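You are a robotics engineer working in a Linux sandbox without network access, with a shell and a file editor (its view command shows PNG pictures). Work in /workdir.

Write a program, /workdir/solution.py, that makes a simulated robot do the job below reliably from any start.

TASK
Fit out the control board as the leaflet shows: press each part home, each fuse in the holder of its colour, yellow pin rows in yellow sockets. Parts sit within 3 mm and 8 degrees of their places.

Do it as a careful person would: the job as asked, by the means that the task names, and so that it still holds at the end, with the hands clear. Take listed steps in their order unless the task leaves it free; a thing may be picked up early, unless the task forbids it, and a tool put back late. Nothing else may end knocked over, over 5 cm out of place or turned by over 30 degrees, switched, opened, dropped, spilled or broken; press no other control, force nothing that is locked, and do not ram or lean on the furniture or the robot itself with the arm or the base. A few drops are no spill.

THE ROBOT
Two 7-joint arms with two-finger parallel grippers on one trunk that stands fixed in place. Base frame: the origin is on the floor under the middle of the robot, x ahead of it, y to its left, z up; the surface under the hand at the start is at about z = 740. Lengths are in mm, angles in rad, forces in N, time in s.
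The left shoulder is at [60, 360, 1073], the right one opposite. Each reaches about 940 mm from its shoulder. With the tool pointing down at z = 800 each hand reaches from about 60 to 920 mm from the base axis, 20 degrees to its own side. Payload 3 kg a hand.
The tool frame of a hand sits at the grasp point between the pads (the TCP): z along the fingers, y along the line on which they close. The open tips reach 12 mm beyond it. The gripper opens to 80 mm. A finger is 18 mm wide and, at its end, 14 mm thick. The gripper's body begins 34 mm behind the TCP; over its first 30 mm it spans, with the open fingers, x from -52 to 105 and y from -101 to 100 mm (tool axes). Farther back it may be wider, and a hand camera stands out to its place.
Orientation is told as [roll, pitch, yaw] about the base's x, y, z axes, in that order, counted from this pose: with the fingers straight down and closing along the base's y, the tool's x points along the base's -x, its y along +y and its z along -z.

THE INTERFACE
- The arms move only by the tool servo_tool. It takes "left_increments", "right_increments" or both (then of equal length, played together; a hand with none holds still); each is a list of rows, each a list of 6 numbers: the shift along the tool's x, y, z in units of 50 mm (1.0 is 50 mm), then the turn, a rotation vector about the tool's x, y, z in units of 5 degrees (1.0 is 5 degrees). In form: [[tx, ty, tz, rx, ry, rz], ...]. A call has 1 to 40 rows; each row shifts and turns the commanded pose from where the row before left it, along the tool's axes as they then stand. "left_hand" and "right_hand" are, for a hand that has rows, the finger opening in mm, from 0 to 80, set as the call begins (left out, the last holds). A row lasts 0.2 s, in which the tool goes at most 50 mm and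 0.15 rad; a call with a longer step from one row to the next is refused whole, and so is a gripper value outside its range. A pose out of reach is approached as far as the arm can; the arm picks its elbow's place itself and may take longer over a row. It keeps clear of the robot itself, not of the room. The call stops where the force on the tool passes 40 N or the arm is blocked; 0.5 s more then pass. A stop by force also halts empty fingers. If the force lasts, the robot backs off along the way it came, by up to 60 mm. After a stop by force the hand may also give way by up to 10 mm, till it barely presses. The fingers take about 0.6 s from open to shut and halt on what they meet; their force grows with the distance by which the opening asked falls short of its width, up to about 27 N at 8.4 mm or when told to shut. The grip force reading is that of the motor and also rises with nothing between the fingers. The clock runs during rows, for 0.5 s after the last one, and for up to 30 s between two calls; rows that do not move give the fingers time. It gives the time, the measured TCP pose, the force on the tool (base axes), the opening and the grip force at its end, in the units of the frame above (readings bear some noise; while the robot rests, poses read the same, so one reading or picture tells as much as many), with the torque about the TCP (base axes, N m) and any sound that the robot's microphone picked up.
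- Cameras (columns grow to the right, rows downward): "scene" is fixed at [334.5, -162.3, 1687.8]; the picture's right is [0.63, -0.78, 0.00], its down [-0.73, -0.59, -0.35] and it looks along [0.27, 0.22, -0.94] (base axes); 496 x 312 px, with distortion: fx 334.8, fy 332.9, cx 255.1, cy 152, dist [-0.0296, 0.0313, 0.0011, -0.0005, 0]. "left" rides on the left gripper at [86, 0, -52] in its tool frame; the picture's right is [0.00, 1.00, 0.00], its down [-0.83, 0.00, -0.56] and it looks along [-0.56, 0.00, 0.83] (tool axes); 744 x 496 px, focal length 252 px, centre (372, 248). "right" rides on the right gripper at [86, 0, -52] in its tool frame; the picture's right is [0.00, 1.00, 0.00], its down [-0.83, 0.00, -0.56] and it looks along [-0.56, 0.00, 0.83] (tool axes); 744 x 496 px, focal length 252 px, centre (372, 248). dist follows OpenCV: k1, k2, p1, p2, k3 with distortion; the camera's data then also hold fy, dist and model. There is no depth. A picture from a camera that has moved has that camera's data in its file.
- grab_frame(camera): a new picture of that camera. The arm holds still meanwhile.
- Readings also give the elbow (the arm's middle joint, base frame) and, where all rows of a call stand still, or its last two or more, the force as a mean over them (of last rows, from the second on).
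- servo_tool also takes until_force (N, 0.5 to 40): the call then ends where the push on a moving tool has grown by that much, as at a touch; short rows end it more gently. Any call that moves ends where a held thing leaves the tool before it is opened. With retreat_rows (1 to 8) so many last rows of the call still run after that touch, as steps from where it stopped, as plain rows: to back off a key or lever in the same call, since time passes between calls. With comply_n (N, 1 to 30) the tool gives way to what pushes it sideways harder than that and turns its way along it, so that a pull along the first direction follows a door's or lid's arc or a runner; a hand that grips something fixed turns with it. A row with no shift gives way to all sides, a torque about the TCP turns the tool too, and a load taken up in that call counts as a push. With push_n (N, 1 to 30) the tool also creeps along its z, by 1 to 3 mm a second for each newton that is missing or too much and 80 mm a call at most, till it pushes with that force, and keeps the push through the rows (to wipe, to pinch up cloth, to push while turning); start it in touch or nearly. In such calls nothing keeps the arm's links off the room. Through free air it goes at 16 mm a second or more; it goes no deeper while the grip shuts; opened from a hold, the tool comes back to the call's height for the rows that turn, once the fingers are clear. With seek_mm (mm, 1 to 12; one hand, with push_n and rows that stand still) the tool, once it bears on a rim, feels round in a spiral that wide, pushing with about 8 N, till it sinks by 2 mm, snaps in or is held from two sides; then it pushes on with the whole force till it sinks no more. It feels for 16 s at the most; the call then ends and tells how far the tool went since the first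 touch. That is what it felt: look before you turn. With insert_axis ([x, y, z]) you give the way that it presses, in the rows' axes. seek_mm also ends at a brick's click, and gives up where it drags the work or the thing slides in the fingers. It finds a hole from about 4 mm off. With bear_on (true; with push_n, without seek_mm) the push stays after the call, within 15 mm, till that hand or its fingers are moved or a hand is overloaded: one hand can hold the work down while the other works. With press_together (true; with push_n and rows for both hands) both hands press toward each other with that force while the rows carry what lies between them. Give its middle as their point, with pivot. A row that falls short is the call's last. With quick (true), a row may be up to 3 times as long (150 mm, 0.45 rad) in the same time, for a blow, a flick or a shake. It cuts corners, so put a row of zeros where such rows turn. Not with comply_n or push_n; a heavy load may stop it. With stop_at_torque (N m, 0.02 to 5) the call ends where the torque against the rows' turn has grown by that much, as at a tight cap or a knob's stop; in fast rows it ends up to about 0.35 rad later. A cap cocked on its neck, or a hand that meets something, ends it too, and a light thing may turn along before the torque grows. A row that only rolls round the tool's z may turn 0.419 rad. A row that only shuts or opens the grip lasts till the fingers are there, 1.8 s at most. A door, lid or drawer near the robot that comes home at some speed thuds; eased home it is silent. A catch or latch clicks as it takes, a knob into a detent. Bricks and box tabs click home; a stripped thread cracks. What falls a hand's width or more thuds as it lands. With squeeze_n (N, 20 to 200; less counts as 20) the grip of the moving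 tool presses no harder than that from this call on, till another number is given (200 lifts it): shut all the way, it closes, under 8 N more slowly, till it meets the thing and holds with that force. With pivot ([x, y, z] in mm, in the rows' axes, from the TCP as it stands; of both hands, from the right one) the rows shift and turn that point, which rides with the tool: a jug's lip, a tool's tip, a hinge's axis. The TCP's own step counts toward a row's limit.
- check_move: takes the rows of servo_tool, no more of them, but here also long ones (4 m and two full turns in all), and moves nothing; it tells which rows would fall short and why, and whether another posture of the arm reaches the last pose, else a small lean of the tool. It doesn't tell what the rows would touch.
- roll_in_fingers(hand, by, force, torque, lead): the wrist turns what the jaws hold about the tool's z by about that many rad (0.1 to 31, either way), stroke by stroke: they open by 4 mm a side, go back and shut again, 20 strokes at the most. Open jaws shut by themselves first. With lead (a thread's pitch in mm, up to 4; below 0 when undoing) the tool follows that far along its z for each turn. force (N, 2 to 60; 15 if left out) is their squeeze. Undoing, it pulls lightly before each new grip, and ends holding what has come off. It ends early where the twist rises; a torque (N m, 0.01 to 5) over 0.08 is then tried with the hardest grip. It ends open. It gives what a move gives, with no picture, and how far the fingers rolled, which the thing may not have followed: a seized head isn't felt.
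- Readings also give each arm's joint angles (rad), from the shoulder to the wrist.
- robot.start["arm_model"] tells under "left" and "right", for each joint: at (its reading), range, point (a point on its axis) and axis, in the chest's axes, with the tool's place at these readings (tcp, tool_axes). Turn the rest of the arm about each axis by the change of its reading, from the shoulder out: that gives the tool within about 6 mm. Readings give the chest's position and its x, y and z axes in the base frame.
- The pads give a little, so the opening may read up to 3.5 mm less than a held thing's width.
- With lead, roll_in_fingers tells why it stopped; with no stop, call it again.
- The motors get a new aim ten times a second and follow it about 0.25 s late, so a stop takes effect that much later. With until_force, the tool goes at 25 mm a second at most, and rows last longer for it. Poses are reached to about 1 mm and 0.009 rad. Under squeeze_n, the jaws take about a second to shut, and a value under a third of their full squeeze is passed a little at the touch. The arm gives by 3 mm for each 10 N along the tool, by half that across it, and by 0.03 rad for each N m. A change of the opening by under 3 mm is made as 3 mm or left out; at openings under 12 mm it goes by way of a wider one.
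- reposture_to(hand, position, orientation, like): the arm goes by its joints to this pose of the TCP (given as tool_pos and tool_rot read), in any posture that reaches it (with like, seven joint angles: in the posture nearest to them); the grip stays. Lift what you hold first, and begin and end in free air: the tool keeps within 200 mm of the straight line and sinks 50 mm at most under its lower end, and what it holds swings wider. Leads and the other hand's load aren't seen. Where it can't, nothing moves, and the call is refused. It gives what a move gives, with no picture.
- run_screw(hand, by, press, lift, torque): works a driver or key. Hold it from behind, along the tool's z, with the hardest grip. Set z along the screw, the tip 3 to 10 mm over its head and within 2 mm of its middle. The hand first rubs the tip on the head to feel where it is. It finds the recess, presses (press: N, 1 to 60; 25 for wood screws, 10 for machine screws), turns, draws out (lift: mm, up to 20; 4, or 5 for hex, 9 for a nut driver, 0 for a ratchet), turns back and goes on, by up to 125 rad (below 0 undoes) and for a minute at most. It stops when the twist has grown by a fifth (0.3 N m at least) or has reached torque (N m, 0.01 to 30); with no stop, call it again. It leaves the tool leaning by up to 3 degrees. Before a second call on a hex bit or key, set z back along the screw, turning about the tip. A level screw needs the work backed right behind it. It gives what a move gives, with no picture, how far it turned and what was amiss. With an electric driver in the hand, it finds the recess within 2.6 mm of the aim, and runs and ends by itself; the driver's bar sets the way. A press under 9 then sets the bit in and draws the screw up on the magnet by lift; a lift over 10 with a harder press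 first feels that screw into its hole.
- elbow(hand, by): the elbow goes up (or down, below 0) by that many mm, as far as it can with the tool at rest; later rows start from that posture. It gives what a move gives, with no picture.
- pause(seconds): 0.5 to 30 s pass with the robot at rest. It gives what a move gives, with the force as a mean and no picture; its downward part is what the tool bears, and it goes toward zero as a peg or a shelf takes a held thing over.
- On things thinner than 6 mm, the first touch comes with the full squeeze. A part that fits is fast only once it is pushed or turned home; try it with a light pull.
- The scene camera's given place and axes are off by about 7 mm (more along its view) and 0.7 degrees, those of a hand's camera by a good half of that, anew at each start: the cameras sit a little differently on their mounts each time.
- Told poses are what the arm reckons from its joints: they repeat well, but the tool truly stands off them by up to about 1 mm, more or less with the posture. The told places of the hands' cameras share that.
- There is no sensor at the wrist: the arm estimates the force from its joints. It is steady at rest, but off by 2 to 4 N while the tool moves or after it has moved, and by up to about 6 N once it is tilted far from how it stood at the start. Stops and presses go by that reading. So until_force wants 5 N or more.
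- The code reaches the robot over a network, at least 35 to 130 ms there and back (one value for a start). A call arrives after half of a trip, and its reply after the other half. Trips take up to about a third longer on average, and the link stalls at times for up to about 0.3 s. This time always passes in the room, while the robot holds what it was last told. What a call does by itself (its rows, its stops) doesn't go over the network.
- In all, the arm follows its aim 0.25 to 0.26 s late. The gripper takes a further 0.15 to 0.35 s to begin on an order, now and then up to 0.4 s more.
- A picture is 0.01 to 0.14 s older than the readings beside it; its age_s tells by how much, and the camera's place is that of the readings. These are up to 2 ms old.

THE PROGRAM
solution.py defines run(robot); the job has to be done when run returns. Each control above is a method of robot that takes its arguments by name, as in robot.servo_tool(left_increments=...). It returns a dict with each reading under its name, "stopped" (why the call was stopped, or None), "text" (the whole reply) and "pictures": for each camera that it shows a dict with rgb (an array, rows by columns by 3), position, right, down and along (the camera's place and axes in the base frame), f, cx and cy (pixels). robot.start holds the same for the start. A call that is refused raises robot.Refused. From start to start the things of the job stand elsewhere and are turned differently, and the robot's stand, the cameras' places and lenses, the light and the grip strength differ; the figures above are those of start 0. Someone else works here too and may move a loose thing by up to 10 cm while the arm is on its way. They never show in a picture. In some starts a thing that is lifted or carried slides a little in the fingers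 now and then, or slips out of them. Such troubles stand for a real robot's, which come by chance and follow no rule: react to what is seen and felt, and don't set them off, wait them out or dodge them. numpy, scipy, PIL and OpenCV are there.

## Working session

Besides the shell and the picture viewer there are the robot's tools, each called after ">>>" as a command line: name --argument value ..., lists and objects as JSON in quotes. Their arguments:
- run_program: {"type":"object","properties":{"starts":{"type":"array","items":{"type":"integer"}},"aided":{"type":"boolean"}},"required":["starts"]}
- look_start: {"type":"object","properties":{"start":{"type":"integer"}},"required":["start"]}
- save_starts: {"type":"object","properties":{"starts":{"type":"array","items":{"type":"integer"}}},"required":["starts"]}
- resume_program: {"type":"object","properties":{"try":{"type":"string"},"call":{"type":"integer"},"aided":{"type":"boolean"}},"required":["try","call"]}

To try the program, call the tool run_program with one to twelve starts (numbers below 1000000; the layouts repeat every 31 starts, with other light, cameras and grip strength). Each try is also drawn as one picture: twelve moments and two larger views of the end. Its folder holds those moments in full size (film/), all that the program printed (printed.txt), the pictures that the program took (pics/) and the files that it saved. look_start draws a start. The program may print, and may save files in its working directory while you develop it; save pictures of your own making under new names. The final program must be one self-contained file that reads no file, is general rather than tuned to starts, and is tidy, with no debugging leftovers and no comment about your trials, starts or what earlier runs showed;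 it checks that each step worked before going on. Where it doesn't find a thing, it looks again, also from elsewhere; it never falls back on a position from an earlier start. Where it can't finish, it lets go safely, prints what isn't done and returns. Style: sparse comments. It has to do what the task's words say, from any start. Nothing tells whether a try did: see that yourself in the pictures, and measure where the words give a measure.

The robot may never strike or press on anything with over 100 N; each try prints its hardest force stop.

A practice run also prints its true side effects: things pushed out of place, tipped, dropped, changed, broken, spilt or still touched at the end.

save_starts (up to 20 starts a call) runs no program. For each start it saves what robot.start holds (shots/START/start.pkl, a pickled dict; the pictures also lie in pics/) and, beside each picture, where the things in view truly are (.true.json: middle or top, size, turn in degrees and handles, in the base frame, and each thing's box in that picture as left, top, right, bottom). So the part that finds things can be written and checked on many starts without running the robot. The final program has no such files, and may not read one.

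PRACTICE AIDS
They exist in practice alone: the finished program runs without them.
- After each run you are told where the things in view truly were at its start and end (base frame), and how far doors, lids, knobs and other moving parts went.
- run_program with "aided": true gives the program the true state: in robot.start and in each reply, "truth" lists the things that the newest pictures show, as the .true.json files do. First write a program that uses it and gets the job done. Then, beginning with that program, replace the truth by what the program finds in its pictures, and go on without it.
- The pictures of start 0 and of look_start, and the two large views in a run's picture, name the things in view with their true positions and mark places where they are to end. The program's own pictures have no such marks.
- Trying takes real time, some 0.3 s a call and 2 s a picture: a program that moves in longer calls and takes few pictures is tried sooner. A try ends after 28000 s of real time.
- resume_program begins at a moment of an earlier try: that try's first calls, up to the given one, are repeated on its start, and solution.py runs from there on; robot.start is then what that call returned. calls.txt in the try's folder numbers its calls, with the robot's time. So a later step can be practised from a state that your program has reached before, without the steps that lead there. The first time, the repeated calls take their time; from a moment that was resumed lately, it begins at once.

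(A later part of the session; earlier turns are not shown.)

```bash
cd /workdir; cat src/75_routes.py src/80_handling.py
```

```text
# ---------------------------------------------------------------- planning a part's way to its seat

HANDOVER, DETOUR = 2.0, 40.0
ROCKING = {"radio": 8, "display": 2, "driver": 1}  # gripped across its pin rows, a part may tip when an end pin catches


class Planner(Finder):
    """Chooses grasps, and places for the hands to meet."""

    def within_reach(self, hand, grasps, obstacles):
        if not len(grasps):
            return grasps
        first, number = grasps.bearings()
        return grasps.dearer(self.postures(hand, grasps.pose[first], obstacles)[1][number])

    def at_seat(self, hand, grasps, k, both_ways=False):
        """Those of some grasps, in the part's frame, with which a hand can put the part into a seat."""
        obstacles, found = self.scenery(), grasps[:0]
        for twin in KINDS[SEATS[k][0]].twins:
            seat = self.seat(k) @ twin
            roomy = with_room(grasps.moved(seat), obstacles, both_ways)
            aside = ((roomy.pose[:, :3, 3] - seat[:3, 3] - (0, 0, 6)) * roomy.pose[:, :3, 0]).sum(1)
            rocking = ROCKING.get(SEATS[k][0], 0) * abs(roomy.pose[:, :3, 1] @ seat[:3, 0])
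            roomy = roomy.dearer(22 * (1 + roomy.pose[:, 2, 2]) + 0.05 * aside ** 2 + rocking)
            found += self.within_reach(hand, roomy, obstacles).moved(inv(seat))
        return found

    def lifts(self, part, grasps):
        """For each hand, those of some grasps by which it can lift a loose part; ones like those tried are dearer."""
        obstacles = self.scenery(part)
        grasps = with_room(grasps, obstacles)
        for tool in self.tried:
            near = norm(grasps.pose[:, :3, 3] - tool[:3, 3], axis=1) < 25
            grasps = grasps.dearer(near * (1 + 4 * (abs(grasps.pose[:, :3, 1] @ tool[:3, 1]) > 0.9)
                                           + 4 * (grasps.pose[:, :3, 2] @ tool[:3, 2] > 0.99)))
        picks = [(hand, self.within_reach(hand, grasps, obstacles).moved(inv(part.pose))) for hand in self.hands]
        return [(hand, some) for hand, some in picks if len(some)]

    def routes(self, part, k, ends):
        """Ways to pick a part up, as (cost, hand, grasp, whether that leads on to seat k or only does for carrying)."""
        ways = []
        for hand, picks in self.lifts(part, part.kind.grasps.moved(part.pose)):
            ways.append((picks.cost.min() + DETOUR, hand, picks[picks.cost.argmin()], False))
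            if part.kind.name == SEATS[k][0]:
                direct = self.at_seat(hand, picks, k)
                if len(direct):
                    same = abs(picks.pose - direct.pose[direct.cost.argmin()]).max((1, 2)).argmin()
                    ways.append((direct.cost.min(), hand, picks[same], True))
                ways += [(cost + HANDOVER, hand, picks[i], True) for cost, i, _ in couples(picks, ends[hand.other], 2)]
        if all(way[0] > DETOUR + 8 for way in ways):
            ways += [(picks.cost.min() + DETOUR + 4, hand, picks[picks.cost.argmin()], False)
                     for hand, picks in self.lifts(part, rough_grasps(part.kind, part.pose))]
        return ways

    def stages(self, sides, heights):
        """Spots over the table before the kit board."""
        return [(self.board[0, 3] - x, y, TABLE + z) for x, y, z in product((105, 140, 175, 215), sides, heights)]

    def pairings(self, hand, tools, others, cost):
        """The best few of many pairs of poses that the two arms can take at once, each as its number and two postures."""
        scenery, hint = self.scenery(), cost + np.random.default_rng(0).random(len(cost)) * 3
        order, keep = np.argsort(hint)[:np.isfinite(hint).sum()], []
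        while len(order) and len(keep) < 400:
            batch, order = order[:1000], order[1000:]
            keep += list(batch[(PALM.at(tools[batch]) + PALM.at(others[batch])).gap(scenery) > 25])
        keep = keep[:400]
        if not keep:
            return []
        mine, effort = self.postures(hand, tools[keep], scenery)
        its, more = self.postures(hand.other, others[keep], scenery)
        arms = hand.chain.links(mine), hand.other.chain.links(its)
        room = np.minimum((arms[0] + PALM.at(tools[keep])).gap(arms[1]), arms[0].gap(PALM.at(others[keep])))
        total = np.where(room > 20, cost[keep] + effort + more, np.inf)
        best = []
        for n in np.argsort(total)[:np.isfinite(total).sum()]:
            if len(best) < 4 and all(np.divide(apart(others[keep[n]], others[k]), (50, 30)).max() > 1 for k, _, _ in best):
                best.append((keep[n], mine[n], its[n]))
        return best

    def meetings(self, hand, links, costs):
        """Places for both hands, the best first, with the other tool at one of some poses in this tool's frame.

        Each is the pose's number, this tool's pose and the two postures."""
        turns = [turn(z=yaw) @ turn(x=tip) @ turn(y=roll)
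                 for yaw, tip, roll in product((-35, 0, 35), (-25, 0, 25), range(0, 360, 30))]
        places = np.array([shift(*spot) @ turned for spot in self.stages((-70, 0, 70), (55, 80, 115, 170)) for turned in turns])
        tools = np.concatenate([places @ align((0, 0, 1) - link[:3, 2], (0, -hand.side, 0)) for link in links])
        number = np.repeat(np.arange(len(links)), len(places))
        others = tools @ np.array(links)[number]
        rise = np.maximum(tools[:, 2, 2], others[:, 2, 2])
        cost = np.array(costs)[number] + 0.6 * self.peril(tools[:, :3, 3]) + np.where(rise < 0.3, np.maximum(rise, -0.2), np.inf)
        return [(number[n], tools[n], mine, its) for n, mine, its in self.pairings(hand, tools, others, cost)]

    def showings(self, hand):
        """Poses and postures of both hands in which both cameras see a held part, at right angles, against bare table."""
        middle = np.array([0, 0, 12])
        own = unit(hand.mount[:3, 3] - middle)
        places = np.array([shift(*spot) @ turn(z=yaw) for spot in self.stages((-60, 60), (55, 70, 90, 120, 160))
                           for yaw in range(0, 360, 20)])
        holder, tools, others, spots = PALM + finger_boxes(30) + LUMP.at(shift(z=10)), [], [], []
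        for side, ahead, roll in product((-1, 1), (0.3, 0.5), range(0, 360, 30)):
            way = unit((0, side, 0) + ahead * np.cross(own, (0, 1, 0)))
            link = shift(*middle + 105 * way) @ align((0, 0, 1), -way) @ turn(z=roll) @ turn(x=-18) @ inv(hand.other.mount)
            if (PALM + finger_boxes(0, 80)).at(link).gap(holder) > SWING_ROOM:
                tools.append(places @ align(own + way, (0, 0, 1)) @ shift(*-middle))
                others.append(tools[-1] @ link)
                rays = np.array([own, way]) @ tools[-1][:, :3, :3].transpose(0, 2, 1)
                spots.append(places[:, None, :3, 3] - rays * (places[:, 2:3, 3:] - TABLE) / rays[..., 2:])
        tools, others, spots = np.concatenate(tools), np.concatenate(others), np.concatenate(spots)
        bare = np.minimum(-110 - apply(inv(self.board), spots)[..., 1], spots[..., 0] - TABLE_EDGE).min(1)
        cost = np.maximum(70 - bare, 0) / 8 + 0.6 * self.peril(tools[:, :3, 3])
        for poses, side in ((tools, hand.side), (others, -hand.side)):
            cost += 3 * np.maximum(poses[:, 1, 2] * side + 0.2, 0) + 3 * np.maximum(-poses[:, 0, 2] - 0.2, 0)
        return [(tools[n], mine, others[n], its) for n, mine, its in self.pairings(hand, tools, others, cost)]

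    def bring_together(self, hand, tool, mine, other, its):
        """Takes both hands to their poses; the empty one first makes way for the one that has the part."""
        body = hand.other.body(hand.other.pose) + hand.other.chain.links(hand.other.joints)[0]
        path = hand.joints + (mine - hand.joints) * np.linspace(0, 1, 12)[:, None]
        if self.room(hand, path, body).min() < SWING_ROOM + 5:
            self.park(hand.other)
        self.travel(hand, tool, mine)
        self.travel(hand.other, other, its)


# ---------------------------------------------------------------- handling a part

def grip_prior(part, views, degrees, mm):
    """A prior on a held part that may be so far off about and along the tool's axes; one view tells no depth."""
    tool, spring = views[0].tool, stiffness(degrees, mm)
    if len(views) == 1:
        sight = unit(part.middle - apply(inv(tool), views[0].pose[:3, 3]))
        spring[3:, 3:] += np.outer(sight, sight) / 0.2 ** 2
    link = carry(inv(part.pose) @ shift(*part.middle))
    return tool @ part.pose, link.T @ spring @ link


def refit_held(part, views, degrees, mm):
    """A held part as some views show it, the holder's first, if it sits about as it did."""
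    seen = refine(part, views, [], grip_prior(part, views, degrees, mm), 0.15 * (len(views) - 1))
    return part.at(inv(views[0].tool) @ seen.pose)


def measure_held(part, views):
    """The same where it may have slid or swung between the fingers, or be the other way round."""
    kind, tool, middle = part.kind, views[0].tool, shift(*part.middle)
    poses = [tool @ middle @ shift(x, 0, z) @ turn(y=tilt) @ inv(middle) @ part.pose
             for x, z in ((0, 0), (0, 5), (5, 0), (-5, 0), (0, -5)) for tilt in (0, -18, 18, -36, 36)]
    prior, first = grip_prior(part, views, (4, 15, 4), (4, 0.6, 4)), [tool @ refit_held(part, views, (1, 3, 1), (2, 0.4, 2)).pose]
    for step, keep in ((3, 4), (2, 2), (1, 1)):
        patches = part_patches(kind, views, [], np.concatenate([apply(pose, kind.outline.verts) for pose in poses + first]), step, 6)
        fits = sorted((fit(patches, pose, prior, 0.15, 8) for pose in poses + first * (step < 3)), key=lambda found: found[1])
        poses = [pose for pose, _, _ in fits[:keep]]
    pads = finger_boxes(views[0].width + 2).at(tool)
    seen = right_way_round(part.at(poses[0]), views, [], lambda kind, poses: -kind.boxes.at(poses).gap(pads, 0))
    return refit_held(seen.at(inv(tool) @ seen.pose), views, (1, 3, 1), (2, 0.4, 2))


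def both_views(hand):
    """What the holder's camera and the other hand's see of a held part."""
    own, other = hand.look(), hand.other.look(settled=True)
    other.things += own.things
    return [own, other]


class Handler(Planner):
    """Picks parts up, measures how they sit in the fingers, passes them on and puts them down."""

    def take(self, hand, part, grasp, target):
        """Notes that the fingers have shut on a part, for which they were aimed at a target."""
        off = (inv(hand.pose) @ target)[:3, 3] * (1, 0, 1)
        hand.held, hand.span = part.at(shift(*off) @ inv(grasp.pose)), hand.width + 1

    def pick(self, hand, part, grasp):
        """Shuts the fingers on a loose part, once a look from above has shown it to be still there."""
        kind, opening = part.kind, grasp.width + 2 * grasp.play
        self.tried.append(part.pose @ grasp.pose)
        self.clear_away(hand.other, part.middle)
        hand.grip(opening)
        self.travel(hand, part.pose @ grasp.pose @ shift(z=-STANDOFF))
        view, things = hand.look(), self.things(part) + kit_piece(self.board, part.middle)
        seen = refine(part, [view], things, held_still(kind, part.pose, (1, 1, 4), (2.5, 2.5, 0.3)), 0)
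        score = sum(plainness(seen, [view], things))
        plain = score > 0.3 and kind.differ(seen.pose, part.pose)[0] < 4
        trace("hover", seen.middle - part.middle, score, plain, views=[view], things=[(kind.shape, seen.pose)])
        self.loose.remove(part)
        if not plain and norm(self.inspected[-1] - part.middle) > 25:
            raise Lost(kind, part.middle)
        pose = (seen if plain else part).pose
        target, stops = pose @ grasp.pose, FLOORS.at(self.board) + kind.boxes.at(pose)
        deeper = 2.5 * (finger_boxes(grasp.width + 2).at(target @ shift(z=2)).gap(stops) < 0)
        hand.move(target @ shift(z=6 - STANDOFF))
        there = hand.touch(target @ shift(z=deeper), 2.5 + deeper) < 2.5 + deeper
        trace("down", dg(log(inv(target) @ hand.pose)), deeper, hand.force)
        if there:
            pricks = kind.pricks(grasp)
            hand.grip((min(grasp.width, kind.top + kind.pins) - 2) * pricks, gently=pricks)
        trace("grip", hand.width, grasp.width, hand.readings[hand.name + "_grasp_force"], kind.pricks(grasp))
        if not hand.gripping or hand.width < min(grasp.width / 2, 7):
            hand.grip(opening)
            hand.move(target @ shift(z=-STANDOFF))
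            raise Lost(kind, part.middle)
        self.take(hand, part, grasp, target)

    def show(self, hand, skip):
        """Holds a part where both cameras see it, passing over so many of the best places."""
        for fresh in (False, True):
            if fresh:
                hand.showings = self.showings(hand)
            for place in hand.showings[skip:] + hand.showings[:skip]:
                try:
                    return self.bring_together(hand, *place)
                except NoWay as why:
                    trace("no showing", why)
        raise NoWay("the hands find no place to look at the part")

    def gauge(self, hand):
        """Measures how a part sits in the fingers, and which way round."""
        last = None
        for attempt in range(3):
            self.show(hand, attempt)
            part, views = hand.held, both_views(hand)
            seen = measure_held(part, views)
            sharp = max(plainness(seen.at(views[0].tool @ seen.pose), [view], [])[0] for view in views)
            trace("gauge", hand.name, seen.middle - part.middle, dg(log(seen.pose @ inv(part.pose)))[:3], sharp, seen.lead,
                  views=views, things=[(part.kind.shape, views[0].tool @ seen.pose)])
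            if sharp > 0.11 or last and sharp > 0.03 and part.kind.alike(seen.pose, last.pose, 3):
                hand.held = seen
                if seen.lead > 40 or attempt == 2:
                    return
            last = seen
        raise NoWay("it is not plain how the part is held")

    def meet(self, giver, takes, costs):
        """Brings the hands together for one of some grasps; gives that grasp."""
        taker, links = giver.other, giver.held.pose @ takes.pose
        for n, tool, mine, its in self.meetings(giver, links, costs):
            try:
                near = tool @ links[n] @ shift(z=-STANDOFF - 10)
                self.bring_together(giver, tool, mine, near, taker.chain.solve(near[None], its[None])[0][0])
                taker.grip(takes.width[n] + 2 * takes.play[n])
                return takes[n]
            except NoWay as why:
                trace("no meeting", why)
        raise NoWay("the hands find no place to meet")

    def pass_over(self, giver, ends):
        """Hands the part to the other hand, in one of the given grasps; gives the hand that has it then."""
        taker, part, giving = giver.other, giver.held, Grasps.of(giver)
        pairs = couples(giving, ends)
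        if not pairs:
            raise NoWay("the other hand cannot take the part")
        takes, plays = ends[[j for _, _, j in pairs]], np.array([2.5, 3.5, 5.0])
        holder = (PALM + finger_boxes(giver.width)).at(giving.pose[0])
        takes.play = plays[np.argmax([np.minimum(takes.fingers(play).gap(holder), 0.6 * play) for play in plays], 0)]
        grasp = self.meet(giver, takes, [cost for cost, _, _ in pairs])
        views = both_views(giver)
        seen = refit_held(part, views, 0.7, (1.5, 0.3, 1.5))
        trace("spot", seen.middle - part.middle, "grasp", grasp.pose[:3, 3], grasp.pose[:3, 2], grasp.width, grasp.play,
              pairs[0][0], views=views, things=[(part.kind.shape, views[0].tool @ seen.pose)])
        if norm(seen.middle - part.middle) > 1.5:
            return giver
        target = giver.pose @ between(part.pose, seen.pose, 0.5) @ grasp.pose
        taker.move(target @ shift(z=6 - STANDOFF))
        there = taker.touch(target, 2) < 2
        if there:
            taker.grip(0)
        trace("taken", dg(log(inv(target) @ taker.pose)), taker.width, taker.force, giver.force)
        if not there or not -3.5 < taker.width - grasp.width < 1.5:
            taker.grip(grasp.width + 2 * grasp.play)
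            taker.move(target @ shift(z=-STANDOFF - 10))
            return giver
        self.take(taker, part, grasp, target)
        giver.release(2.5)
        giver.move(giver.pose @ shift(z=-STANDOFF - 15))
        return taker

    def free_spots(self):
        """Clear places on the table before the kit board, the best first."""
        spots = apply(self.board, list(product(range(-200, 201, 50), (-165, -200), (TABLE_TOP,))))
        crowd = [sum(max(90 - norm((spot - part.middle)[:2]), 0) for part in self.loose) for spot in spots]
        return spots[np.argsort(np.array(crowd) + norm(spots[:, :2] - (470, 0), axis=1) / 10)]

    def layings(self, hand, spot):
        """Tool poses that lay the held part at a spot, flat if may be, and their costs."""
        part, kind = hand.held, hand.held.kind
        rests = [kind.lying(turn(z=yaw) @ rest @ twin, spot, spot[2])
                 for rest in kind.rests for twin in kind.twins for yaw in range(0, 360, 30)]
        anyhow = [kind.lying(turn(z=yaw) @ DOWN @ frame(part.pose[:3, :3]), spot, spot[2]) for yaw in range(0, 360, 30)]
        tools = np.array(rests + anyhow) @ inv(part.pose)
        drop = np.maximum(0.3 - finger_boxes(hand.span, hand.span + 8).at(tools).gap(FLOORS.at(self.board)), 0)
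        tools[:, 2, 3] += drop
        costs = drop + 5 * (1 + tools[:, 2, 2]) + 0.4 * (np.array(rests + anyhow)[:, 2] @ np.r_[kind.weight, 1] - spot[2])
        costs[len(rests):] += 8
        costs[(PALM.at(tools).gap(self.scenery()) < 6) | (tools[:, 2, 2] > -0.6)] = np.inf
        return tools, costs

    def put_down(self, hand):
        """Lays the held part on the free table; tells where."""
        for spot in self.free_spots()[:4]:
            self.clear_away(hand.other, spot)
            tools, costs = self.layings(hand, spot)
            n = self.above(hand, tools, costs)
            if n is not None:
                hand.touch(shift(z=-4) @ tools[n], 12)
                trace("laid", (hand.pose - tools[n])[:3, 3], costs[n])
                hand.release(4)
                hand.move(hand.pose @ shift(z=-STANDOFF - 10))
                return spot
        raise NoWay("there is no way to put the part down")
```

```bash
cd /workdir; cat src/85_seating.py src/90_job.py
```

```text
# ---------------------------------------------------------------- seating a part

FILLED = [Shape(prisms + PARTS[name]) for name, prisms, _ in SEATS]
PUSH = 30.0
AIMS = (0, 0), (0.7, 0.5), (-0.7, -0.5), (-0.5, 0.7), (0.5, -0.7)


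class Fitter(Handler):
    """Presses parts home and checks them."""

    def marks(self):
        return [(FILLED[k] if k in self.seated else shape, lead) for k, (shape, lead) in enumerate(MARKS)]

    def sight_board(self, view):
        """The board as this view has it; if it has been pushed, the parts that lie on the kit have gone along."""
        marks, found = self.marks(), []
        for stage, rise in enumerate((0, 0, 5, 0, 5)):
            start = self.board if stage < 3 else find_board([view], self.board[:3, 3], 130, 2)[0]
            board, _, sharp = fit_board(view, start @ shift(z=rise), marks, doubt=(3, 6) if stage else ((0.1, 0.1, 1), (3, 3, 0.5)))
            found.append((sharp - 0.03 * bool(stage), board))
            if found[-1][0] > 0.12:
                break
        sharp, board = max(found, key=lambda fit: fit[0])
        trace("board", dg(log(inv(self.board) @ board)), [round(f[0], 2) for f in found])
        if sharp < 0.04:
            raise NoWay("the board does not show plainly")
        step = log(inv(self.board) @ board)
        moved = self.board @ exp(step * (0, 0, 1, 1, 1, 0) * np.interp(norm(step[3:5]), (0.7, 1.3, 6), (0.3, 0.7, 1)))
        for part in self.loose:
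            if floor_under(apply(inv(self.board), part.middle)) > TABLE_TOP and abs(step[5]) < 2:
                part.pose = moved @ inv(self.board) @ part.pose
        self.set_board(moved)
        return board

    def hover(self, hand, k):
        """Holds the part over its seat; gives the seat's pose, or None if the part has slid or the board has moved."""
        part, twins, before = hand.held, hand.held.kind.twins, self.seat(k)
        self.park(hand.other)
        tools = np.array([before @ twin @ inv(part.pose) for twin in twins])
        n = self.above(hand, tools, np.where(PALM.at(tools).gap(self.scenery()) > 4, 0, np.inf))
        if n is None:
            raise NoWay("the part cannot be brought to its seat")
        view = hand.look()
        seen = refit_held(part, [view], 0.7, (2, 0.3, 2))
        trace("check", seen.middle - part.middle, dg(log(seen.pose @ inv(part.pose)))[:3], tools[n][2, 2], inv(part.pose)[:3, 3],
              views=[view], things=[(part.kind.shape, view.tool @ seen.pose)])
        view.things.append((part.kind.shape, view.tool @ seen.pose))
        seat = self.sight_board(view) @ MARKS[k][1]
        trace("seat", views=[view], things=[(MARKS[k][0], seat)], at=seat[:3, 3])
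        if norm(seen.middle - part.middle) < 1 and apart(seat, before)[0] < 10:
            return seat @ twins[n]

    @staticmethod
    def feel_in(hand, seat):
        """Presses the part into its socket; while it only bears on the rim, other aims are tried."""
        part, rim, hand.snapped = hand.held, hand.held.kind.pins, False

        def where():
            return (inv(seat) @ hand.pose @ part.pose)[:3, 3]

        for aim in AIMS:
            for height in (7, 3, 5, 3, 5, 3):
                if hand.slide(seat @ shift(*aim, rim + height) @ inv(part.pose), until_force=12):
                    trace("blocked", where(), hand.force)
                    return
                if height == 3 and norm(where()[:2] - aim) < 0.35:
                    break
            above = where()
            hand.touch(seat @ shift(*aim, -1) @ inv(part.pose), rim + 3.5)
            touched = where()
            for _ in range(3):
                height = where()[2]
                hand.push(PUSH)
                if hand.snapped or where()[2] > height - 0.6:
                    break
            trace("push", aim, above, touched, where(), hand.force, hand.snapped, hand.width)
            if hand.snapped:
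                return
            hand.push(1)
            trace("eased", where(), hand.force)
            if where()[2] < rim - 2:
                return
            hand.move(seat @ shift(*where()[:2], rim + 6) @ inv(part.pose))

    def comes_free(self, hand):
        """Lifts the part off bit by bit, unless the board comes along: then it is in a socket, and is set back."""
        low, board, part, heights = hand.pose, self.board, hand.held, []
        spot = apply(inv(board) @ low, part.middle)
        for rise in np.arange(0, part.kind.pins + 5, 2.5):
            hand.move(shift(z=rise) @ low)
            view = hand.look()
            view.things.append((part.kind.shape, view.tool @ part.pose))
            board = fit_board(view, board, self.marks(), doubt=((2, 2, 1), (2, 2, 4)))[0]
            heights.append(apply(board, spot)[2])
            trace("risen", (hand.pose - low)[2, 3], heights[-1] - heights[0], dg(log(inv(self.board) @ board)),
                  views=[view], things=[(part.kind.shape, view.tool @ part.pose)])
            if heights[-1] > heights[0] + 1.2:
                hand.move(low)
                return False
        hand.move(shift(z=35) @ low)
        return True

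    def let_go(self, hand):
        grasp, plays = Grasps.of(hand).moved(hand.pose @ hand.held.pose), np.array([2, 3, 4])
        hand.release(plays[np.argmax([min(grasp.fingers(play).gap(self.scenery())[0] + 1, play) for play in plays])])
        hand.move(hand.pose @ shift(z=-STANDOFF))

    def press(self, hand, k, spot):
        """Presses with the shut fingers on a spot of a part in its socket; tells how high the part then stands."""
        part = self.seated.pop(k)
        self.set_board(self.board)
        top = self.seat(k) @ shift(*spot, part.kind.top + PAD_TIP)
        tools = np.array([top @ turn(z=yaw) @ DOWN @ shift(x, y) for yaw in range(0, 360, 45) for x in (0, -3, 3) for y in (0, -4, 4)])
        room = hand.body(tools, 0).gap(self.scenery(), 4)
        self.seated[k] = part
        self.set_board(self.board)
        costs = np.where(room > 0.5, 4 - room + norm(tools[:, :3, 3] - top[:3, 3], axis=1) / 2, np.inf)
        n = self.above(hand, tools, costs)
        if n is None:
            raise NoWay("the part cannot be pressed")
        hand.grip(0)
        view = hand.look()
        trace("before", views=[view], things=[(part.kind.shape, self.seat(k))])
        tool = self.sight_board(view) @ MARKS[k][1] @ shift(*spot, part.kind.top + PAD_TIP) @ inv(top) @ tools[n]
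        if hand.touch(shift(z=-4) @ tool, part.kind.pins + 6) > 1.5:
            for force in (PUSH, PUSH + 4):
                hand.push(force)
                trace("pressed", force, (hand.pose - tool)[:3, 3], hand.force, hand.snapped)
                if hand.snapped:
                    break
            hand.push(1)
        height = (hand.pose - tool)[2, 3]
        hand.move(shift(z=35) @ tool)
        trace("after", height, views=[hand.look()], things=[(part.kind.shape, self.seat(k))])
        return height

    def drive_home(self, hand, k):
        """Presses on a part that has entered its socket, in the middle and if need be at its ends, till it is home."""
        kind = self.seated[k].kind
        for spot in ((0, 0), (0, 7), (0, -7), (7, 0), (-7, 0)):
            height = self.press(hand, k, spot)
            if hand.snapped or height < 1.2:
                self.unsure.discard(k)
                break
        if height < -2 and not hand.snapped:
            del self.seated[k]
            self.set_board(self.board)
            raise Lost(kind, self.seat(k)[:3, 3], fell=True)

    def leave_in(self, hand, k):
        """Lets go of a part that is in its socket and presses it flat."""
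        part = hand.held
        self.let_go(hand)
        self.seated[k] = part
        self.set_board(self.board)
        if not hand.snapped:
            self.unsure.add(k)
        self.drive_home(hand, k)

    def insert(self, hand, k):
        """Tells whether the part has gone into its seat; if not, it is still held."""
        seat = self.hover(hand, k)
        if seat is None:
            return False
        self.feel_in(hand, seat)
        if not hand.snapped and self.comes_free(hand):
            return False
        self.leave_in(hand, k)
        return True


# ---------------------------------------------------------------- the job

ATTEMPTS = 12
MISHAPS = Trouble, ValueError, IndexError, cv2.error


class Job(Fitter):
    def choices(self, wanted, k, ends):
        """Ways to pick up what has fallen on the board, else one of the parts wanted, else what lies in their way."""
        def distance(part):
            return min(norm(part.middle - other.middle) for other in wanted)

        strays = [part for part in self.loose if self.on_board(part.middle)]
        near = [[part] for part in sorted(self.loose, key=distance) if 0 < distance(part) < 50]
        for group in [strays, wanted] + near:
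            yield from sorted(((part, *way) for part in group for way in self.routes(part, k, ends)), key=lambda way: way[1])[:5]

    def fetch(self, k, ends):
        """Grips a part; gives the hand and whether it is to go on to the seat."""
        kind = KINDS[SEATS[k][0]]
        wanted = [part for part in self.loose if part.kind is kind]
        for part, cost, hand, grasp, sound in self.choices(wanted, k, ends):
            trace("route", k, part.kind.name, cost, hand.name, part.middle.round(), np.degrees(np.arccos(part.pose[2, 2].clip(-1, 1))), sound)
            try:
                self.pick(hand, part, grasp)
                return hand, sound
            except NoWay as why:
                trace("no pick", why)
                if part not in self.loose:
                    raise
        self.loose.remove(wanted[0])
        raise Lost(kind, wanted[0].middle)

    def deliver(self, hand, k, ends):
        passes = misses = 0
        while passes < 4 and misses < 3:
            self.gauge(hand)
            if not len(self.at_seat(hand, Grasps.of(hand), k)):
                hand, passes = self.pass_over(hand, ends[hand.other]), passes + 1
            elif self.insert(hand, k):
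                return
            else:
                misses += 1
        raise Trouble("the part does not go in")

    def attempt(self, k):
        """Picks up a part and seats it, or at least brings it out to where it can be gripped better."""
        ends = {hand: self.at_seat(hand, KINDS[SEATS[k][0]].grasps, k, True) for hand in self.hands}
        hand, sound = self.fetch(k, ends)
        hand.snapped = False
        if hand.held.kind.name != SEATS[k][0] or not hand.held.kind.alike(hand.pose @ hand.held.pose, self.seat(k), 30):
            hand.move(shift(z=45) @ hand.pose)
        elif not self.comes_free(hand):
            return self.leave_in(hand, k)
        if sound:
            self.deliver(hand, k, ends)

    def back_off(self):
        for hand in self.hands:
            if hand.body(hand.pose).gap(self.surroundings(hand)) < SWING_ROOM:
                hand.slide(shift(z=15) @ hand.pose @ shift(z=-25), until_force=15)

    def fit_out(self, k):
        kind, lost, vain, self.tried = KINDS[SEATS[k][0]], None, 0, []
        for _ in range(ATTEMPTS):
            try:
                self.back_off()
                for hand in self.hands:
                    if hand.held:
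                        lost = Lost(hand.held.kind, self.put_down(hand))
                if lost:
                    self.look_for(lost.kind, lost.at, lost.fell)
                    lost = None
                if k in self.unsure:
                    hand = self.hands[int(self.seat(k)[1, 3] < 0)]
                    hand.snapped = False
                    self.drive_home(hand, k)
                elif k in self.seated:
                    return
                elif any(part.kind is kind for part in self.loose):
                    self.attempt(k)
                elif vain < 2:
                    vain += 1
                    self.survey()
                else:
                    return
                if k in self.seated:
                    return
            except MISHAPS as why:
                trace("TROUBLE", why)
                lost = why if isinstance(why, Lost) else lost

    def get_ready(self):
        for tries_left in (2, 1, 0):
            try:
                self.prepare()
                return self.survey()
            except MISHAPS as why:
                if not tries_left:
                    raise
                print(why)
                self.back_off()

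    def undone(self):
        return [k for k in range(len(SEATS)) if k not in self.seated or k in self.unsure]

    def withdraw(self):
        """Leaves both hands empty and clear of the work."""
        for hand in sorted(self.hands, key=lambda hand: not hand.held) * 2:
            try:
                self.back_off()
                if hand.held:
                    self.put_down(hand)
                self.park(hand)
            except MISHAPS as why:
                print(why)


def run(robot):
    job = Job(robot)
    try:
        job.get_ready()
        for _ in range(2):
            for k in job.undone():
                job.fit_out(k)
    except MISHAPS as why:
        print(why)
    job.withdraw()
    left = [f"{SEATS[k][0]} (seat {k + 1})" for k in job.undone()]
    print("Not done: " + ", ".join(left) if left else "All parts are pressed home.")
```

```bash
cd /workdir; cat src/00_geometry.py src/10_shapes.py src/15_models.py src/30_boxes.py
```

```text
"""Fits out the control board: finds each part, turns it upright between the hands and presses it home."""
from functools import cached_property
from itertools import product

import cv2
import numpy as np
from numpy.lib.stride_tricks import sliding_window_view
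from scipy.ndimage import maximum_filter
from scipy.optimize import least_squares
from scipy.sparse.csgraph import shortest_path
from scipy.spatial import ConvexHull
from scipy.spatial.transform import Rotation

HANDS = ("left", "right")
inv = np.linalg.inv
norm = np.linalg.norm


class Trouble(Exception):
    """A step did not work."""


class NoWay(Trouble):
    """A move is not possible, and was not made."""


class Lost(Trouble):
    """A part is not where it was thought to be."""

    def __init__(self, kind, at, fell=False):
        super().__init__(f"the {kind.name} {'slipped out' if fell else 'is not to be had'} at {at.round()}")
        self.kind, self.at, self.fell = kind, at, fell


# ---------------------------------------------------------------- geometry

def frame(rot=None, at=(0, 0, 0)):
    pose = np.eye(4)
    if rot is not None:
        pose[:3, :3] = rot
    pose[:3, 3] = at
    return pose


def shift(x=0.0, y=0.0, z=0.0):
    return frame(at=(x, y, z))


def turn(x=0.0, y=0.0, z=0.0):
    """A turn by a rotation vector given in degrees."""
    return exp(np.r_[np.radians([x, y, z]), 0, 0, 0])


def exp(step):
    return frame(cv2.Rodrigues(np.array(step[:3], float))[0], step[3:6])


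def log(pose):
    return np.r_[Rotation.from_matrix(pose[:3, :3]).as_rotvec(), pose[:3, 3]]


def apart(a, b):
    """Distance in mm and angle in degrees between two poses."""
    d = log(inv(a) @ b)
    return norm(d[3:]), np.degrees(norm(d[:3]))


def apply(pose, points):
    return np.asarray(points, float) @ pose[:3, :3].T + pose[:3, 3]


def placed(pose, at):
    return frame(pose[:3, :3], at)


def between(a, b, share):
    d = log(inv(a) @ b) * share
    return a @ exp(d)


def unit(v):
    return np.asarray(v, float) / norm(v)


def align(a, b):
    """The least turn that takes direction a to direction b."""
    return frame(Rotation.align_vectors([b], [a])[0].as_matrix())


def level(pose):
    return placed(align(pose[:3, 2], (0, 0, 1)) @ pose, pose[:3, 3])


def stiffness(degrees, mm):
    """Information matrix of a pose known to so many degrees and mm about and along its axes."""
    return np.diag(np.r_[np.radians(np.broadcast_to(degrees, 3)), np.broadcast_to(mm, 3)] ** -2.0)


def carry(pose):
    """Maps a small step of frame A, in its own axes, to that of the frame at A @ pose."""
    rot, at = pose[:3, :3], pose[:3, 3]
    out = np.zeros((6, 6))
    out[:3, :3] = out[3:, 3:] = rot.T
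    out[3:, :3] = -rot.T @ np.cross(np.eye(3), at)
    return out


DOWN = turn(y=180)


# ---------------------------------------------------------------- shapes

PAINT = {
    "white": (205, 205, 205), "black": (32, 32, 34), "grey": (120, 120, 123), "steel": (150, 148, 145),
    "gold": (165, 120, 45), "yellow": (205, 170, 35), "blue": (25, 55, 150), "navy": (15, 35, 105),
    "red": (190, 45, 42), "wine": (150, 40, 42), "purple": (70, 35, 115), "green": (75, 175, 100),
    "mint": (110, 210, 140), "slate": (65, 65, 70), "copper": (150, 100, 80), "ivory": (185, 185, 187),
    "finger": (150, 150, 147), "pad": (28, 27, 26), "screen": (14, 15, 22), "wood": (175, 140, 90),
    "board": (35, 115, 60),
    "yellow slot": (130, 105, 15), "black slot": (14, 14, 15), "red slot": (120, 25, 22),
    "blue slot": (15, 30, 95), "ivory slot": (85, 85, 87), "mint slot": (35, 110, 60),
}
PAINTS = list(PAINT)


def block(x, y, wide, deep, z0, z1, paint):
    return [(x + i * wide / 2, y + j * deep / 2) for i, j in ((-1, -1), (1, -1), (1, 1), (-1, 1))], z0, z1, paint


def wedge(y0, y1, front, back, z0, z1, paint):
    return [(-front / 2, y0), (front / 2, y0), (back / 2, y1), (-back / 2, y1)], z0, z1, paint


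def disc(x, y, radius, z0, z1, paint):
    a = np.arange(8) * np.pi / 4 + np.pi / 8
    return np.c_[x + radius * np.cos(a), y + radius * np.sin(a)], z0, z1, paint


def merged(prisms):
    """The same prisms, with rows of pins or fins as one block."""
    rows = {}
    for outline, z0, z1, paint in prisms:
        xs = np.array(outline)[:, 0]
        rows.setdefault((xs.min(), xs.max(), z0, z1, paint), []).append(outline)
    spans = {key: np.concatenate(row)[:, 1] for key, row in rows.items()}
    return [(row[0], *key[2:]) if len(row) == 1 else
            block(np.mean(key[:2]), (spans[key].min() + spans[key].max()) / 2, key[1] - key[0], np.ptp(spans[key]), *key[2:])
            for key, row in rows.items()]


class Shape:
    """A thing built of upright prisms (outline, bottom, top, paint); a flat prism is a mark on a top."""

    def __init__(self, prisms):
        verts, self.faces, normals, owner, paints, low, high = [], [], [], [], [], [], []
        for k, (outline, z0, z1, paint) in enumerate(prisms):
            outline, n, base = np.array(outline, float), len(outline), len(verts)
            verts += [(*p, z) for z in (z0, z1) for p in outline]
            sides = [(base + n + np.arange(n), (0, 0, 1))]
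            if z1 > z0:
                sides.append((base + np.arange(n), (0, 0, -1)))
                for i in range(n):
                    j = (i + 1) % n
                    dx, dy = outline[j] - outline[i]
                    sides.append((base + np.array([i, j, n + j, n + i]), unit((dy, -dx, 0))))
            for face, normal in sides:
                self.faces.append(face)
                normals.append(normal)
                owner.append(k)
                paints.append(PAINTS.index(paint))
            low.append((*outline.min(0), z0))
            high.append((*outline.max(0), z1))
        self.verts, self.normals, self.owner = np.array(verts), np.array(normals, float), np.array(owner)
        self.low, self.high = np.array(low), np.array(high)
        self.offsets = (self.normals * self.verts[[f[0] for f in self.faces]]).sum(1)
        axis = abs(self.normals).argmax(1)
        self.tints = np.array(paints) * 6 + axis * 2 + (self.normals[np.arange(len(axis)), axis] > 0)
        self.centre = (self.verts.min(0) + self.verts.max(0)) / 2
        self.radius = norm(self.verts - self.centre, axis=1).max()
        self.below = self.high[:, None] <= self.low[None] + 1e-6
        self.orders = {}

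    def order(self, eye):
        """The faces that look toward the eye, the hindmost first."""
        under, over = eye < self.high, eye > self.low
        key = under.tobytes() + over.tobytes()
        if key not in self.orders:
            above = self.below.transpose(1, 0, 2)
            hides = ((~self.below | under[:, None]) & (~above | over[:, None])).all(2)
            meshed = ~(self.below | above).any(2)
            hides = np.where(meshed, np.tri(len(hides), k=-1, dtype=bool), hides)
            np.fill_diagonal(hides, False)
            rank = np.zeros(len(hides), int)
            for _ in rank:
                new = (hides * (rank + 1)).max(1)
                if (new == rank).all():
                    break
                rank = new
            self.orders[key] = np.argsort(rank[self.owner], kind="stable")
        faces = self.orders[key]
        return faces[(self.normals @ eye > self.offsets + 1e-3)[faces]]


# ---------------------------------------------------------------- the things of the job
# A part's origin lies in the plane on which it seats, with its pins below; a socket's lies in its top.

def headers(half, count, pin=0.55, long=5.78):
    prisms, (low, high) = [], CARD
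    for x, paint in ((-half, "yellow"), (half, "black")):
        prisms += [block(x, 0, 2.26, count * 2.54, 0, low, paint), block(x, 0, 2.06, count * 2.54, high, high + 0.5, paint)]
        prisms += [block(x, (k - (count - 1) / 2) * 2.54, pin, pin, -long, 0, "gold") for k in range(count)]
    return prisms


def driver(root=6.73, wide=8.8, deep=13.86, fin=0.98):
    return headers(6.35, 8) + [block(0, 0, 15.33, 20.29, *CARD, "white"), block(0, 0, wide, deep, CARD[1], root, "navy")] + [
        block(0, k * (deep - fin), wide, fin, root, 15.5, "navy") for k in np.linspace(-1, 1, 6) / 2]


def radio():
    return headers(8.89, 8) + [
        block(0, 0, 20.3, 25.41, *CARD, "purple"), block(0, -2.97, 13.14, 15.95, CARD[1], 7.1, "steel"),
        block(0, 9.35, 13.45, 5.04, CARD[1], CARD[1], "copper")]


def display(top=8.49):
    return headers(16.51, 4) + [
        block(0, 0, 36.36, 25.51, *CARD, "wine"), block(0, 0, 28.02, 22.13, CARD[1], top, "white"),
        block(0, 0, 24.68, 17.67, top, top, "screen")]


def fuse(paint, lip=9.71):
    return [block(side * 4.59, 0, 4.95, 0.55, -6.78, 0, "steel") for side in (-1, 1)] + [
        block(0, 0, 18.47, 3.85, 0, lip, paint), block(0, 0, 18.92, 4.6, lip, 12.38, paint)]


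def relay(wide=5.99, thick=0.55, long=8.77, x=5.45, top=23.14):
    return [block(-x, 0, wide, thick, -long, 0, "gold"), block(x, 0, thick, wide, -long, 0, "gold"),
            block(0, 0, 22.6, 14.94, 0, top, "grey"), block(-8.04, 0, 4.78, 11.91, top, top, "white")]


def plug(top=13.45, deep=11.5):
    return [wedge(-3.15, 3.13, 14.17, 9.46, -7.52, 0, "green"), block(0, 0, 14.78, deep, 0, top, "green")] + [
        prism for side in (-1, 1) for prism in (disc(side * 3.51, 0, 2.04, top, top + 0.55, "steel"),
                                                block(side * 3.8, -deep / 2 - 1 / 20, 4.08, 1 / 10, 2.94, 7.96, "slate"))]


def strips(half, count):
    return [prism for x, paint in ((-half, "yellow"), (half, "black")) for prism in (
        block(x, 0, 3.9, count * 2.54 + 1.11, -STRIP, 0, paint), block(x, 0, 1.61, count * 2.54 - 0.69, 0, 0, paint + " slot"))]


def holder(paint):
    return [block(0, 0, 18.94, 8.24, -HOLDER, 0, paint)] + [
        block(side * 4.61, 0, 6.51, 1.86, 0, 0, paint + " slot") for side in (-1, 1)]


def relay_socket(x=5.51, long=14.13, wide=8.9, slot=7.44, slit=1.93):
    return [block(-x / 1 + (2 * x - wide / 2 - long / 2) / 2, 0, 2 * x - wide / 2 + long / 2, wide, -BASE, 0, "ivory"),
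            block(x, 0, wide, long, -BASE, 0, "ivory"),
            block(-x, 0, slot, slit, 0, 0, "ivory slot"), block(x, 0, slit, slot, 0, 0, "ivory slot")]


def plug_socket(outer=5.26, inner=3.45):
    return [wedge(-outer, outer, 19.8, 12.97, -SHROUD, 0, "mint"), wedge(-inner, inner, 14.46, 9.74, 0, 0, "mint slot")]


def finger(pad=9.36, root=-5.03, tip=10.34, knee=-22.23, outer=26.09, inner=17.95, half=8.31, wide=8.04):
    """Its x is the tool's y from the pad's face, its y the tool's z."""
    return [([(0, root), (pad, root), (pad, tip), (0, tip)], -half, half, "pad"),
            ([(pad, root), (14.81, root), (14.41, tip), (pad, tip)], -half, half, "finger"),
            ([(inner, knee), (outer, knee), (16.15, root), (7.95, root)], -wide, wide, "finger"),
            ([(inner, -34), (outer, -34), (outer, knee), (inner, knee)], -wide, wide, "finger"),
            ([(12, -34), (inner, -34), (inner, knee), (13, knee)], -wide, wide, "finger")]


CARD = 2.45, 4.17
STRIP, HOLDER, BASE, SHROUD = 7.65, 9.1, 9.85, 7.84
FINGER = Shape(finger())
PARTS = {"driver": driver(), "radio": radio(), "red fuse": fuse("red"), "blue fuse": fuse("blue"), "relay": relay(),
         "display": display(), "plug": plug()}

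# The seats in the leaflet's order, on the board whose origin is the middle of its top face.
SEATS = [("driver", strips(6.35, 8), (-60 + 29 * k, 32, STRIP)) for k in range(4)] + [
    ("radio", strips(8.89, 8), (59.94, 29.97, STRIP)),
    ("red fuse", holder("red"), (-21.17, -2.65, HOLDER)), ("blue fuse", holder("blue"), (11.84, -2.75, HOLDER)),
    ("relay", relay_socket(), (-57.7, -2.56, BASE)), ("display", strips(16.51, 4), (53.91, -21.74, STRIP))] + [
    ("plug", plug_socket(), (-62.16 + 29 * k, -37.56, SHROUD)) for k in range(3)]
MARKS = [(Shape(prisms), shift(*at)) for _, prisms, at in SEATS]
MARKS += [(Shape([block(0, 0, 11.74, 11.09, 0, 0.46, "slate")]), shift(19.74, -43.87))]
MARKS += [(Shape([disc(0, 0, 2.61, 0, 1.06, "white")]), shift(x * 75.89, y * 50.89)) for x in (-1, 1) for y in (-1, 1)]

KIT_TOP, TABLE_TOP = -12.2, -26.2
NESTS = [([block(0, 0, 8.66, 18.08, 0, 10.51, "slate")], (x, y)) for x in (-234.92, -183.13) for y in (8.1, 65.91)]
NESTS += [([block(0, 0, 13.4, 23.2, 0, 10.5, "slate")], (-127.6, 66.2)),
          ([block(0, 0, 28.5, 23.2, 0, 10.5, "slate")], (-134.7, -2.6))]
NESTS += [([block(0, 0, 21.13, 7.44, 0, 7.94, "slate")], (x, 60.53)) for x in (140.1, 194.72)]
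NESTS += [([block(0, side * 5.74, 23.27, 2.18, 0, 10.35, "slate") for side in (-1, 1)]
           + [block(side * 10.72, 0, 2.32, 9, 0, 9.66, "slate") for side in (-1, 1)], (164.72, 3.63))]
NESTS += [([wedge(-6.3, 7.53, 22.47, 15.13, 0, 8.16, "slate")], (x, -59.3)) for x in (130.19, 179.63, 229.52)]
NESTS = [(Shape(prisms), shift(*at, KIT_TOP + 0.4)) for prisms, at in NESTS]
TRAY = Shape([block(0, 0, 176, 126, KIT_TOP, -2, "black"), block(0, 0, 160, 110, -2, -0.1, "board")] + [
    block(x * 88, y * 61, 16, 22, KIT_TOP, y / 100, "slate") for x in (-1, 1) for y in (-1, 1)])


def fingers(width):
    """The two fingers as things in the tool's frame."""
    return [(FINGER, turn(z=yaw) @ shift(y=width / 2) @ frame(np.eye(3)[:, [1, 2, 0]])) for yaw in (0, 180)]


# ---------------------------------------------------------------- keeping clear

class Boxes:
    """Boxes with rounded edges; poses may have a leading axis for many placements of the same set."""

    def __init__(self, poses, sizes):
        self.poses, self.sizes = np.asarray(poses, float), np.asarray(sizes, float)

    @staticmethod
    def spanning(*spans):
        """Each span is x0, x1, y0, y1, z0, z1 and perhaps a radius that is added all round."""
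        spans = np.array([(*span, 0)[:7] for span in spans], float)
        low, high = spans[:, 0:6:2], spans[:, 1:6:2]
        return Boxes([shift(*middle) for middle in (low + high) / 2], np.c_[abs(high - low) / 2, spans[:, 6]])

    @staticmethod
    def around(shape):
        """The solids of a shape; rows of pins and fins count as one."""
        rows = {}
        for low, high in zip(shape.low, shape.high):
            if high[2] > low[2]:
                rows.setdefault((low[0], high[0], low[2], high[2]), []).extend((low[1], high[1]))
        return Boxes.spanning(*((x0, x1, min(ys), max(ys), z0, z1) for (x0, x1, z0, z1), ys in rows.items()))

    @staticmethod
    def joined(sets):
        lead = np.broadcast_shapes(*(s.poses.shape[:-3] for s in sets))
        poses = [np.broadcast_to(s.poses, lead + s.poses.shape[-3:]) for s in sets]
        sizes = [np.broadcast_to(s.sizes, lead + s.sizes.shape[-2:]) for s in sets]
        return Boxes(np.concatenate(poses, -3), np.concatenate(sizes, -2))

    def __add__(self, other):
        return Boxes.joined([self, other])

    def __getitem__(self, index):
        return Boxes(self.poses[index], self.sizes[index] if self.sizes.ndim > 2 else self.sizes)

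    def at(self, pose):
        return Boxes(np.asarray(pose)[..., None, :, :] @ self.poses, self.sizes)

    def grown(self, margin):
        return Boxes(self.poses, self.sizes + (0, 0, 0, margin))

    def gap(self, other, cap=30.0):
        """For each placement, no more than the true distance between the two sets, and at most cap."""
        both = self + other
        k = self.poses.shape[-3]
        poses, sizes = both.poses.reshape(-1, *both.poses.shape[-3:]), both.sizes.reshape(-1, *both.sizes.shape[-2:])
        reach = norm(sizes[..., :3], axis=-1) + sizes[..., 3]
        middles = poses[..., :3, 3].astype(np.float32)
        spread = norm(middles[:, :k, None] - middles[:, None, k:], axis=-1)
        n, i, j = np.nonzero(spread - reach[:, :k, None] - reach[:, None, k:] < cap)
        a, b, ha, hb = poses[n, i], poses[n, j + k], sizes[n, i], sizes[n, j + k]
        line = b[:, :3, 3] - a[:, :3, 3]
        t, s = np.einsum("nij,ni->nj", a[:, :3, :3], line), np.einsum("nij,ni->nj", b[:, :3, :3], line)
        rough = np.maximum(norm(np.maximum(abs(t) - ha[:, :3], 0), axis=1) - norm(hb[:, :3], axis=1),
                           norm(np.maximum(abs(s) - hb[:, :3], 0), axis=1) - norm(ha[:, :3], axis=1))
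        rims = ha[:, 3] + hb[:, 3]
        near = rough - rims < cap
        n, a, b, ha, hb, t, s, rough, rims = (v[near] for v in (n, a, b, ha[:, :3], hb[:, :3], t, s, rough, rims))
        rot = a[:, :3, :3].transpose(0, 2, 1) @ b[:, :3, :3]
        size, p, q = abs(rot), [1, 2, 0], [2, 0, 1]
        faces = np.c_[abs(t) - ha - (size * hb[:, None]).sum(2), abs(s) - hb - (size * ha[..., None]).sum(1)]
        edges = (abs(t[:, q, None] * rot[:, p] - t[:, p, None] * rot[:, q]) - ha[:, p, None] * size[:, q]
                 - ha[:, q, None] * size[:, p] - hb[:, None, p] * size[..., q] - hb[:, None, q] * size[..., p])
        length = np.sqrt(np.maximum(1 - rot * rot, 0))
        edges = np.where(length > 0.01, edges / np.maximum(length, 0.01), -1e9).reshape(-1, 9)
        out = np.full(len(poses), float(cap))
        np.minimum.at(out, n, np.c_[faces, edges, np.where(rough > 0, rough, -1e9)].max(1) - rims)
        return out.reshape(both.poses.shape[:-3])


PALM = Boxes.spanning((-16, 16, -97, 97, -110, -38, 4), (-52, -17, -17, 17, -83, -44), (17, 112, -16, 16, -90, -47),
                      (-4, 4, -4, 4, -245, -150, 47))


PAD_HALF, PAD_ROOT, PAD_TIP = 9.0, -5.0, 12.5
STANDOFF = 32.0


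def finger_boxes(narrow, wide=None, swept=False):
    """The room that the fingers take at any opening from narrow to wide; swept adds the pads' way in."""
    inner = np.asarray(narrow, float)[..., None] / 2
    outer = inner if wide is None else np.asarray(wide, float)[..., None] / 2
    half, y0, y1, z0, z1 = np.array([(PAD_HALF, 0, 14.5, -34 if swept else PAD_ROOT, PAD_TIP), (9.5, 7, 20.5, -13, -5),
                                     (10.5, 9, 26.5, -34, -13)] * 2).T
    y0, y1 = np.broadcast_arrays(y0 + inner, y1 + outer)
    poses, sizes = np.tile(np.eye(4), y0.shape + (1, 1)), np.zeros(y0.shape + (4,))
    poses[..., 1, 3], poses[..., 2, 3] = (y0 + y1) / 2 * np.repeat([1, -1], 3), (z0 + z1) / 2
    sizes[..., 0], sizes[..., 1], sizes[..., 2] = half, (y1 - y0) / 2, (z1 - z0) / 2
    return Boxes(poses, sizes)
```

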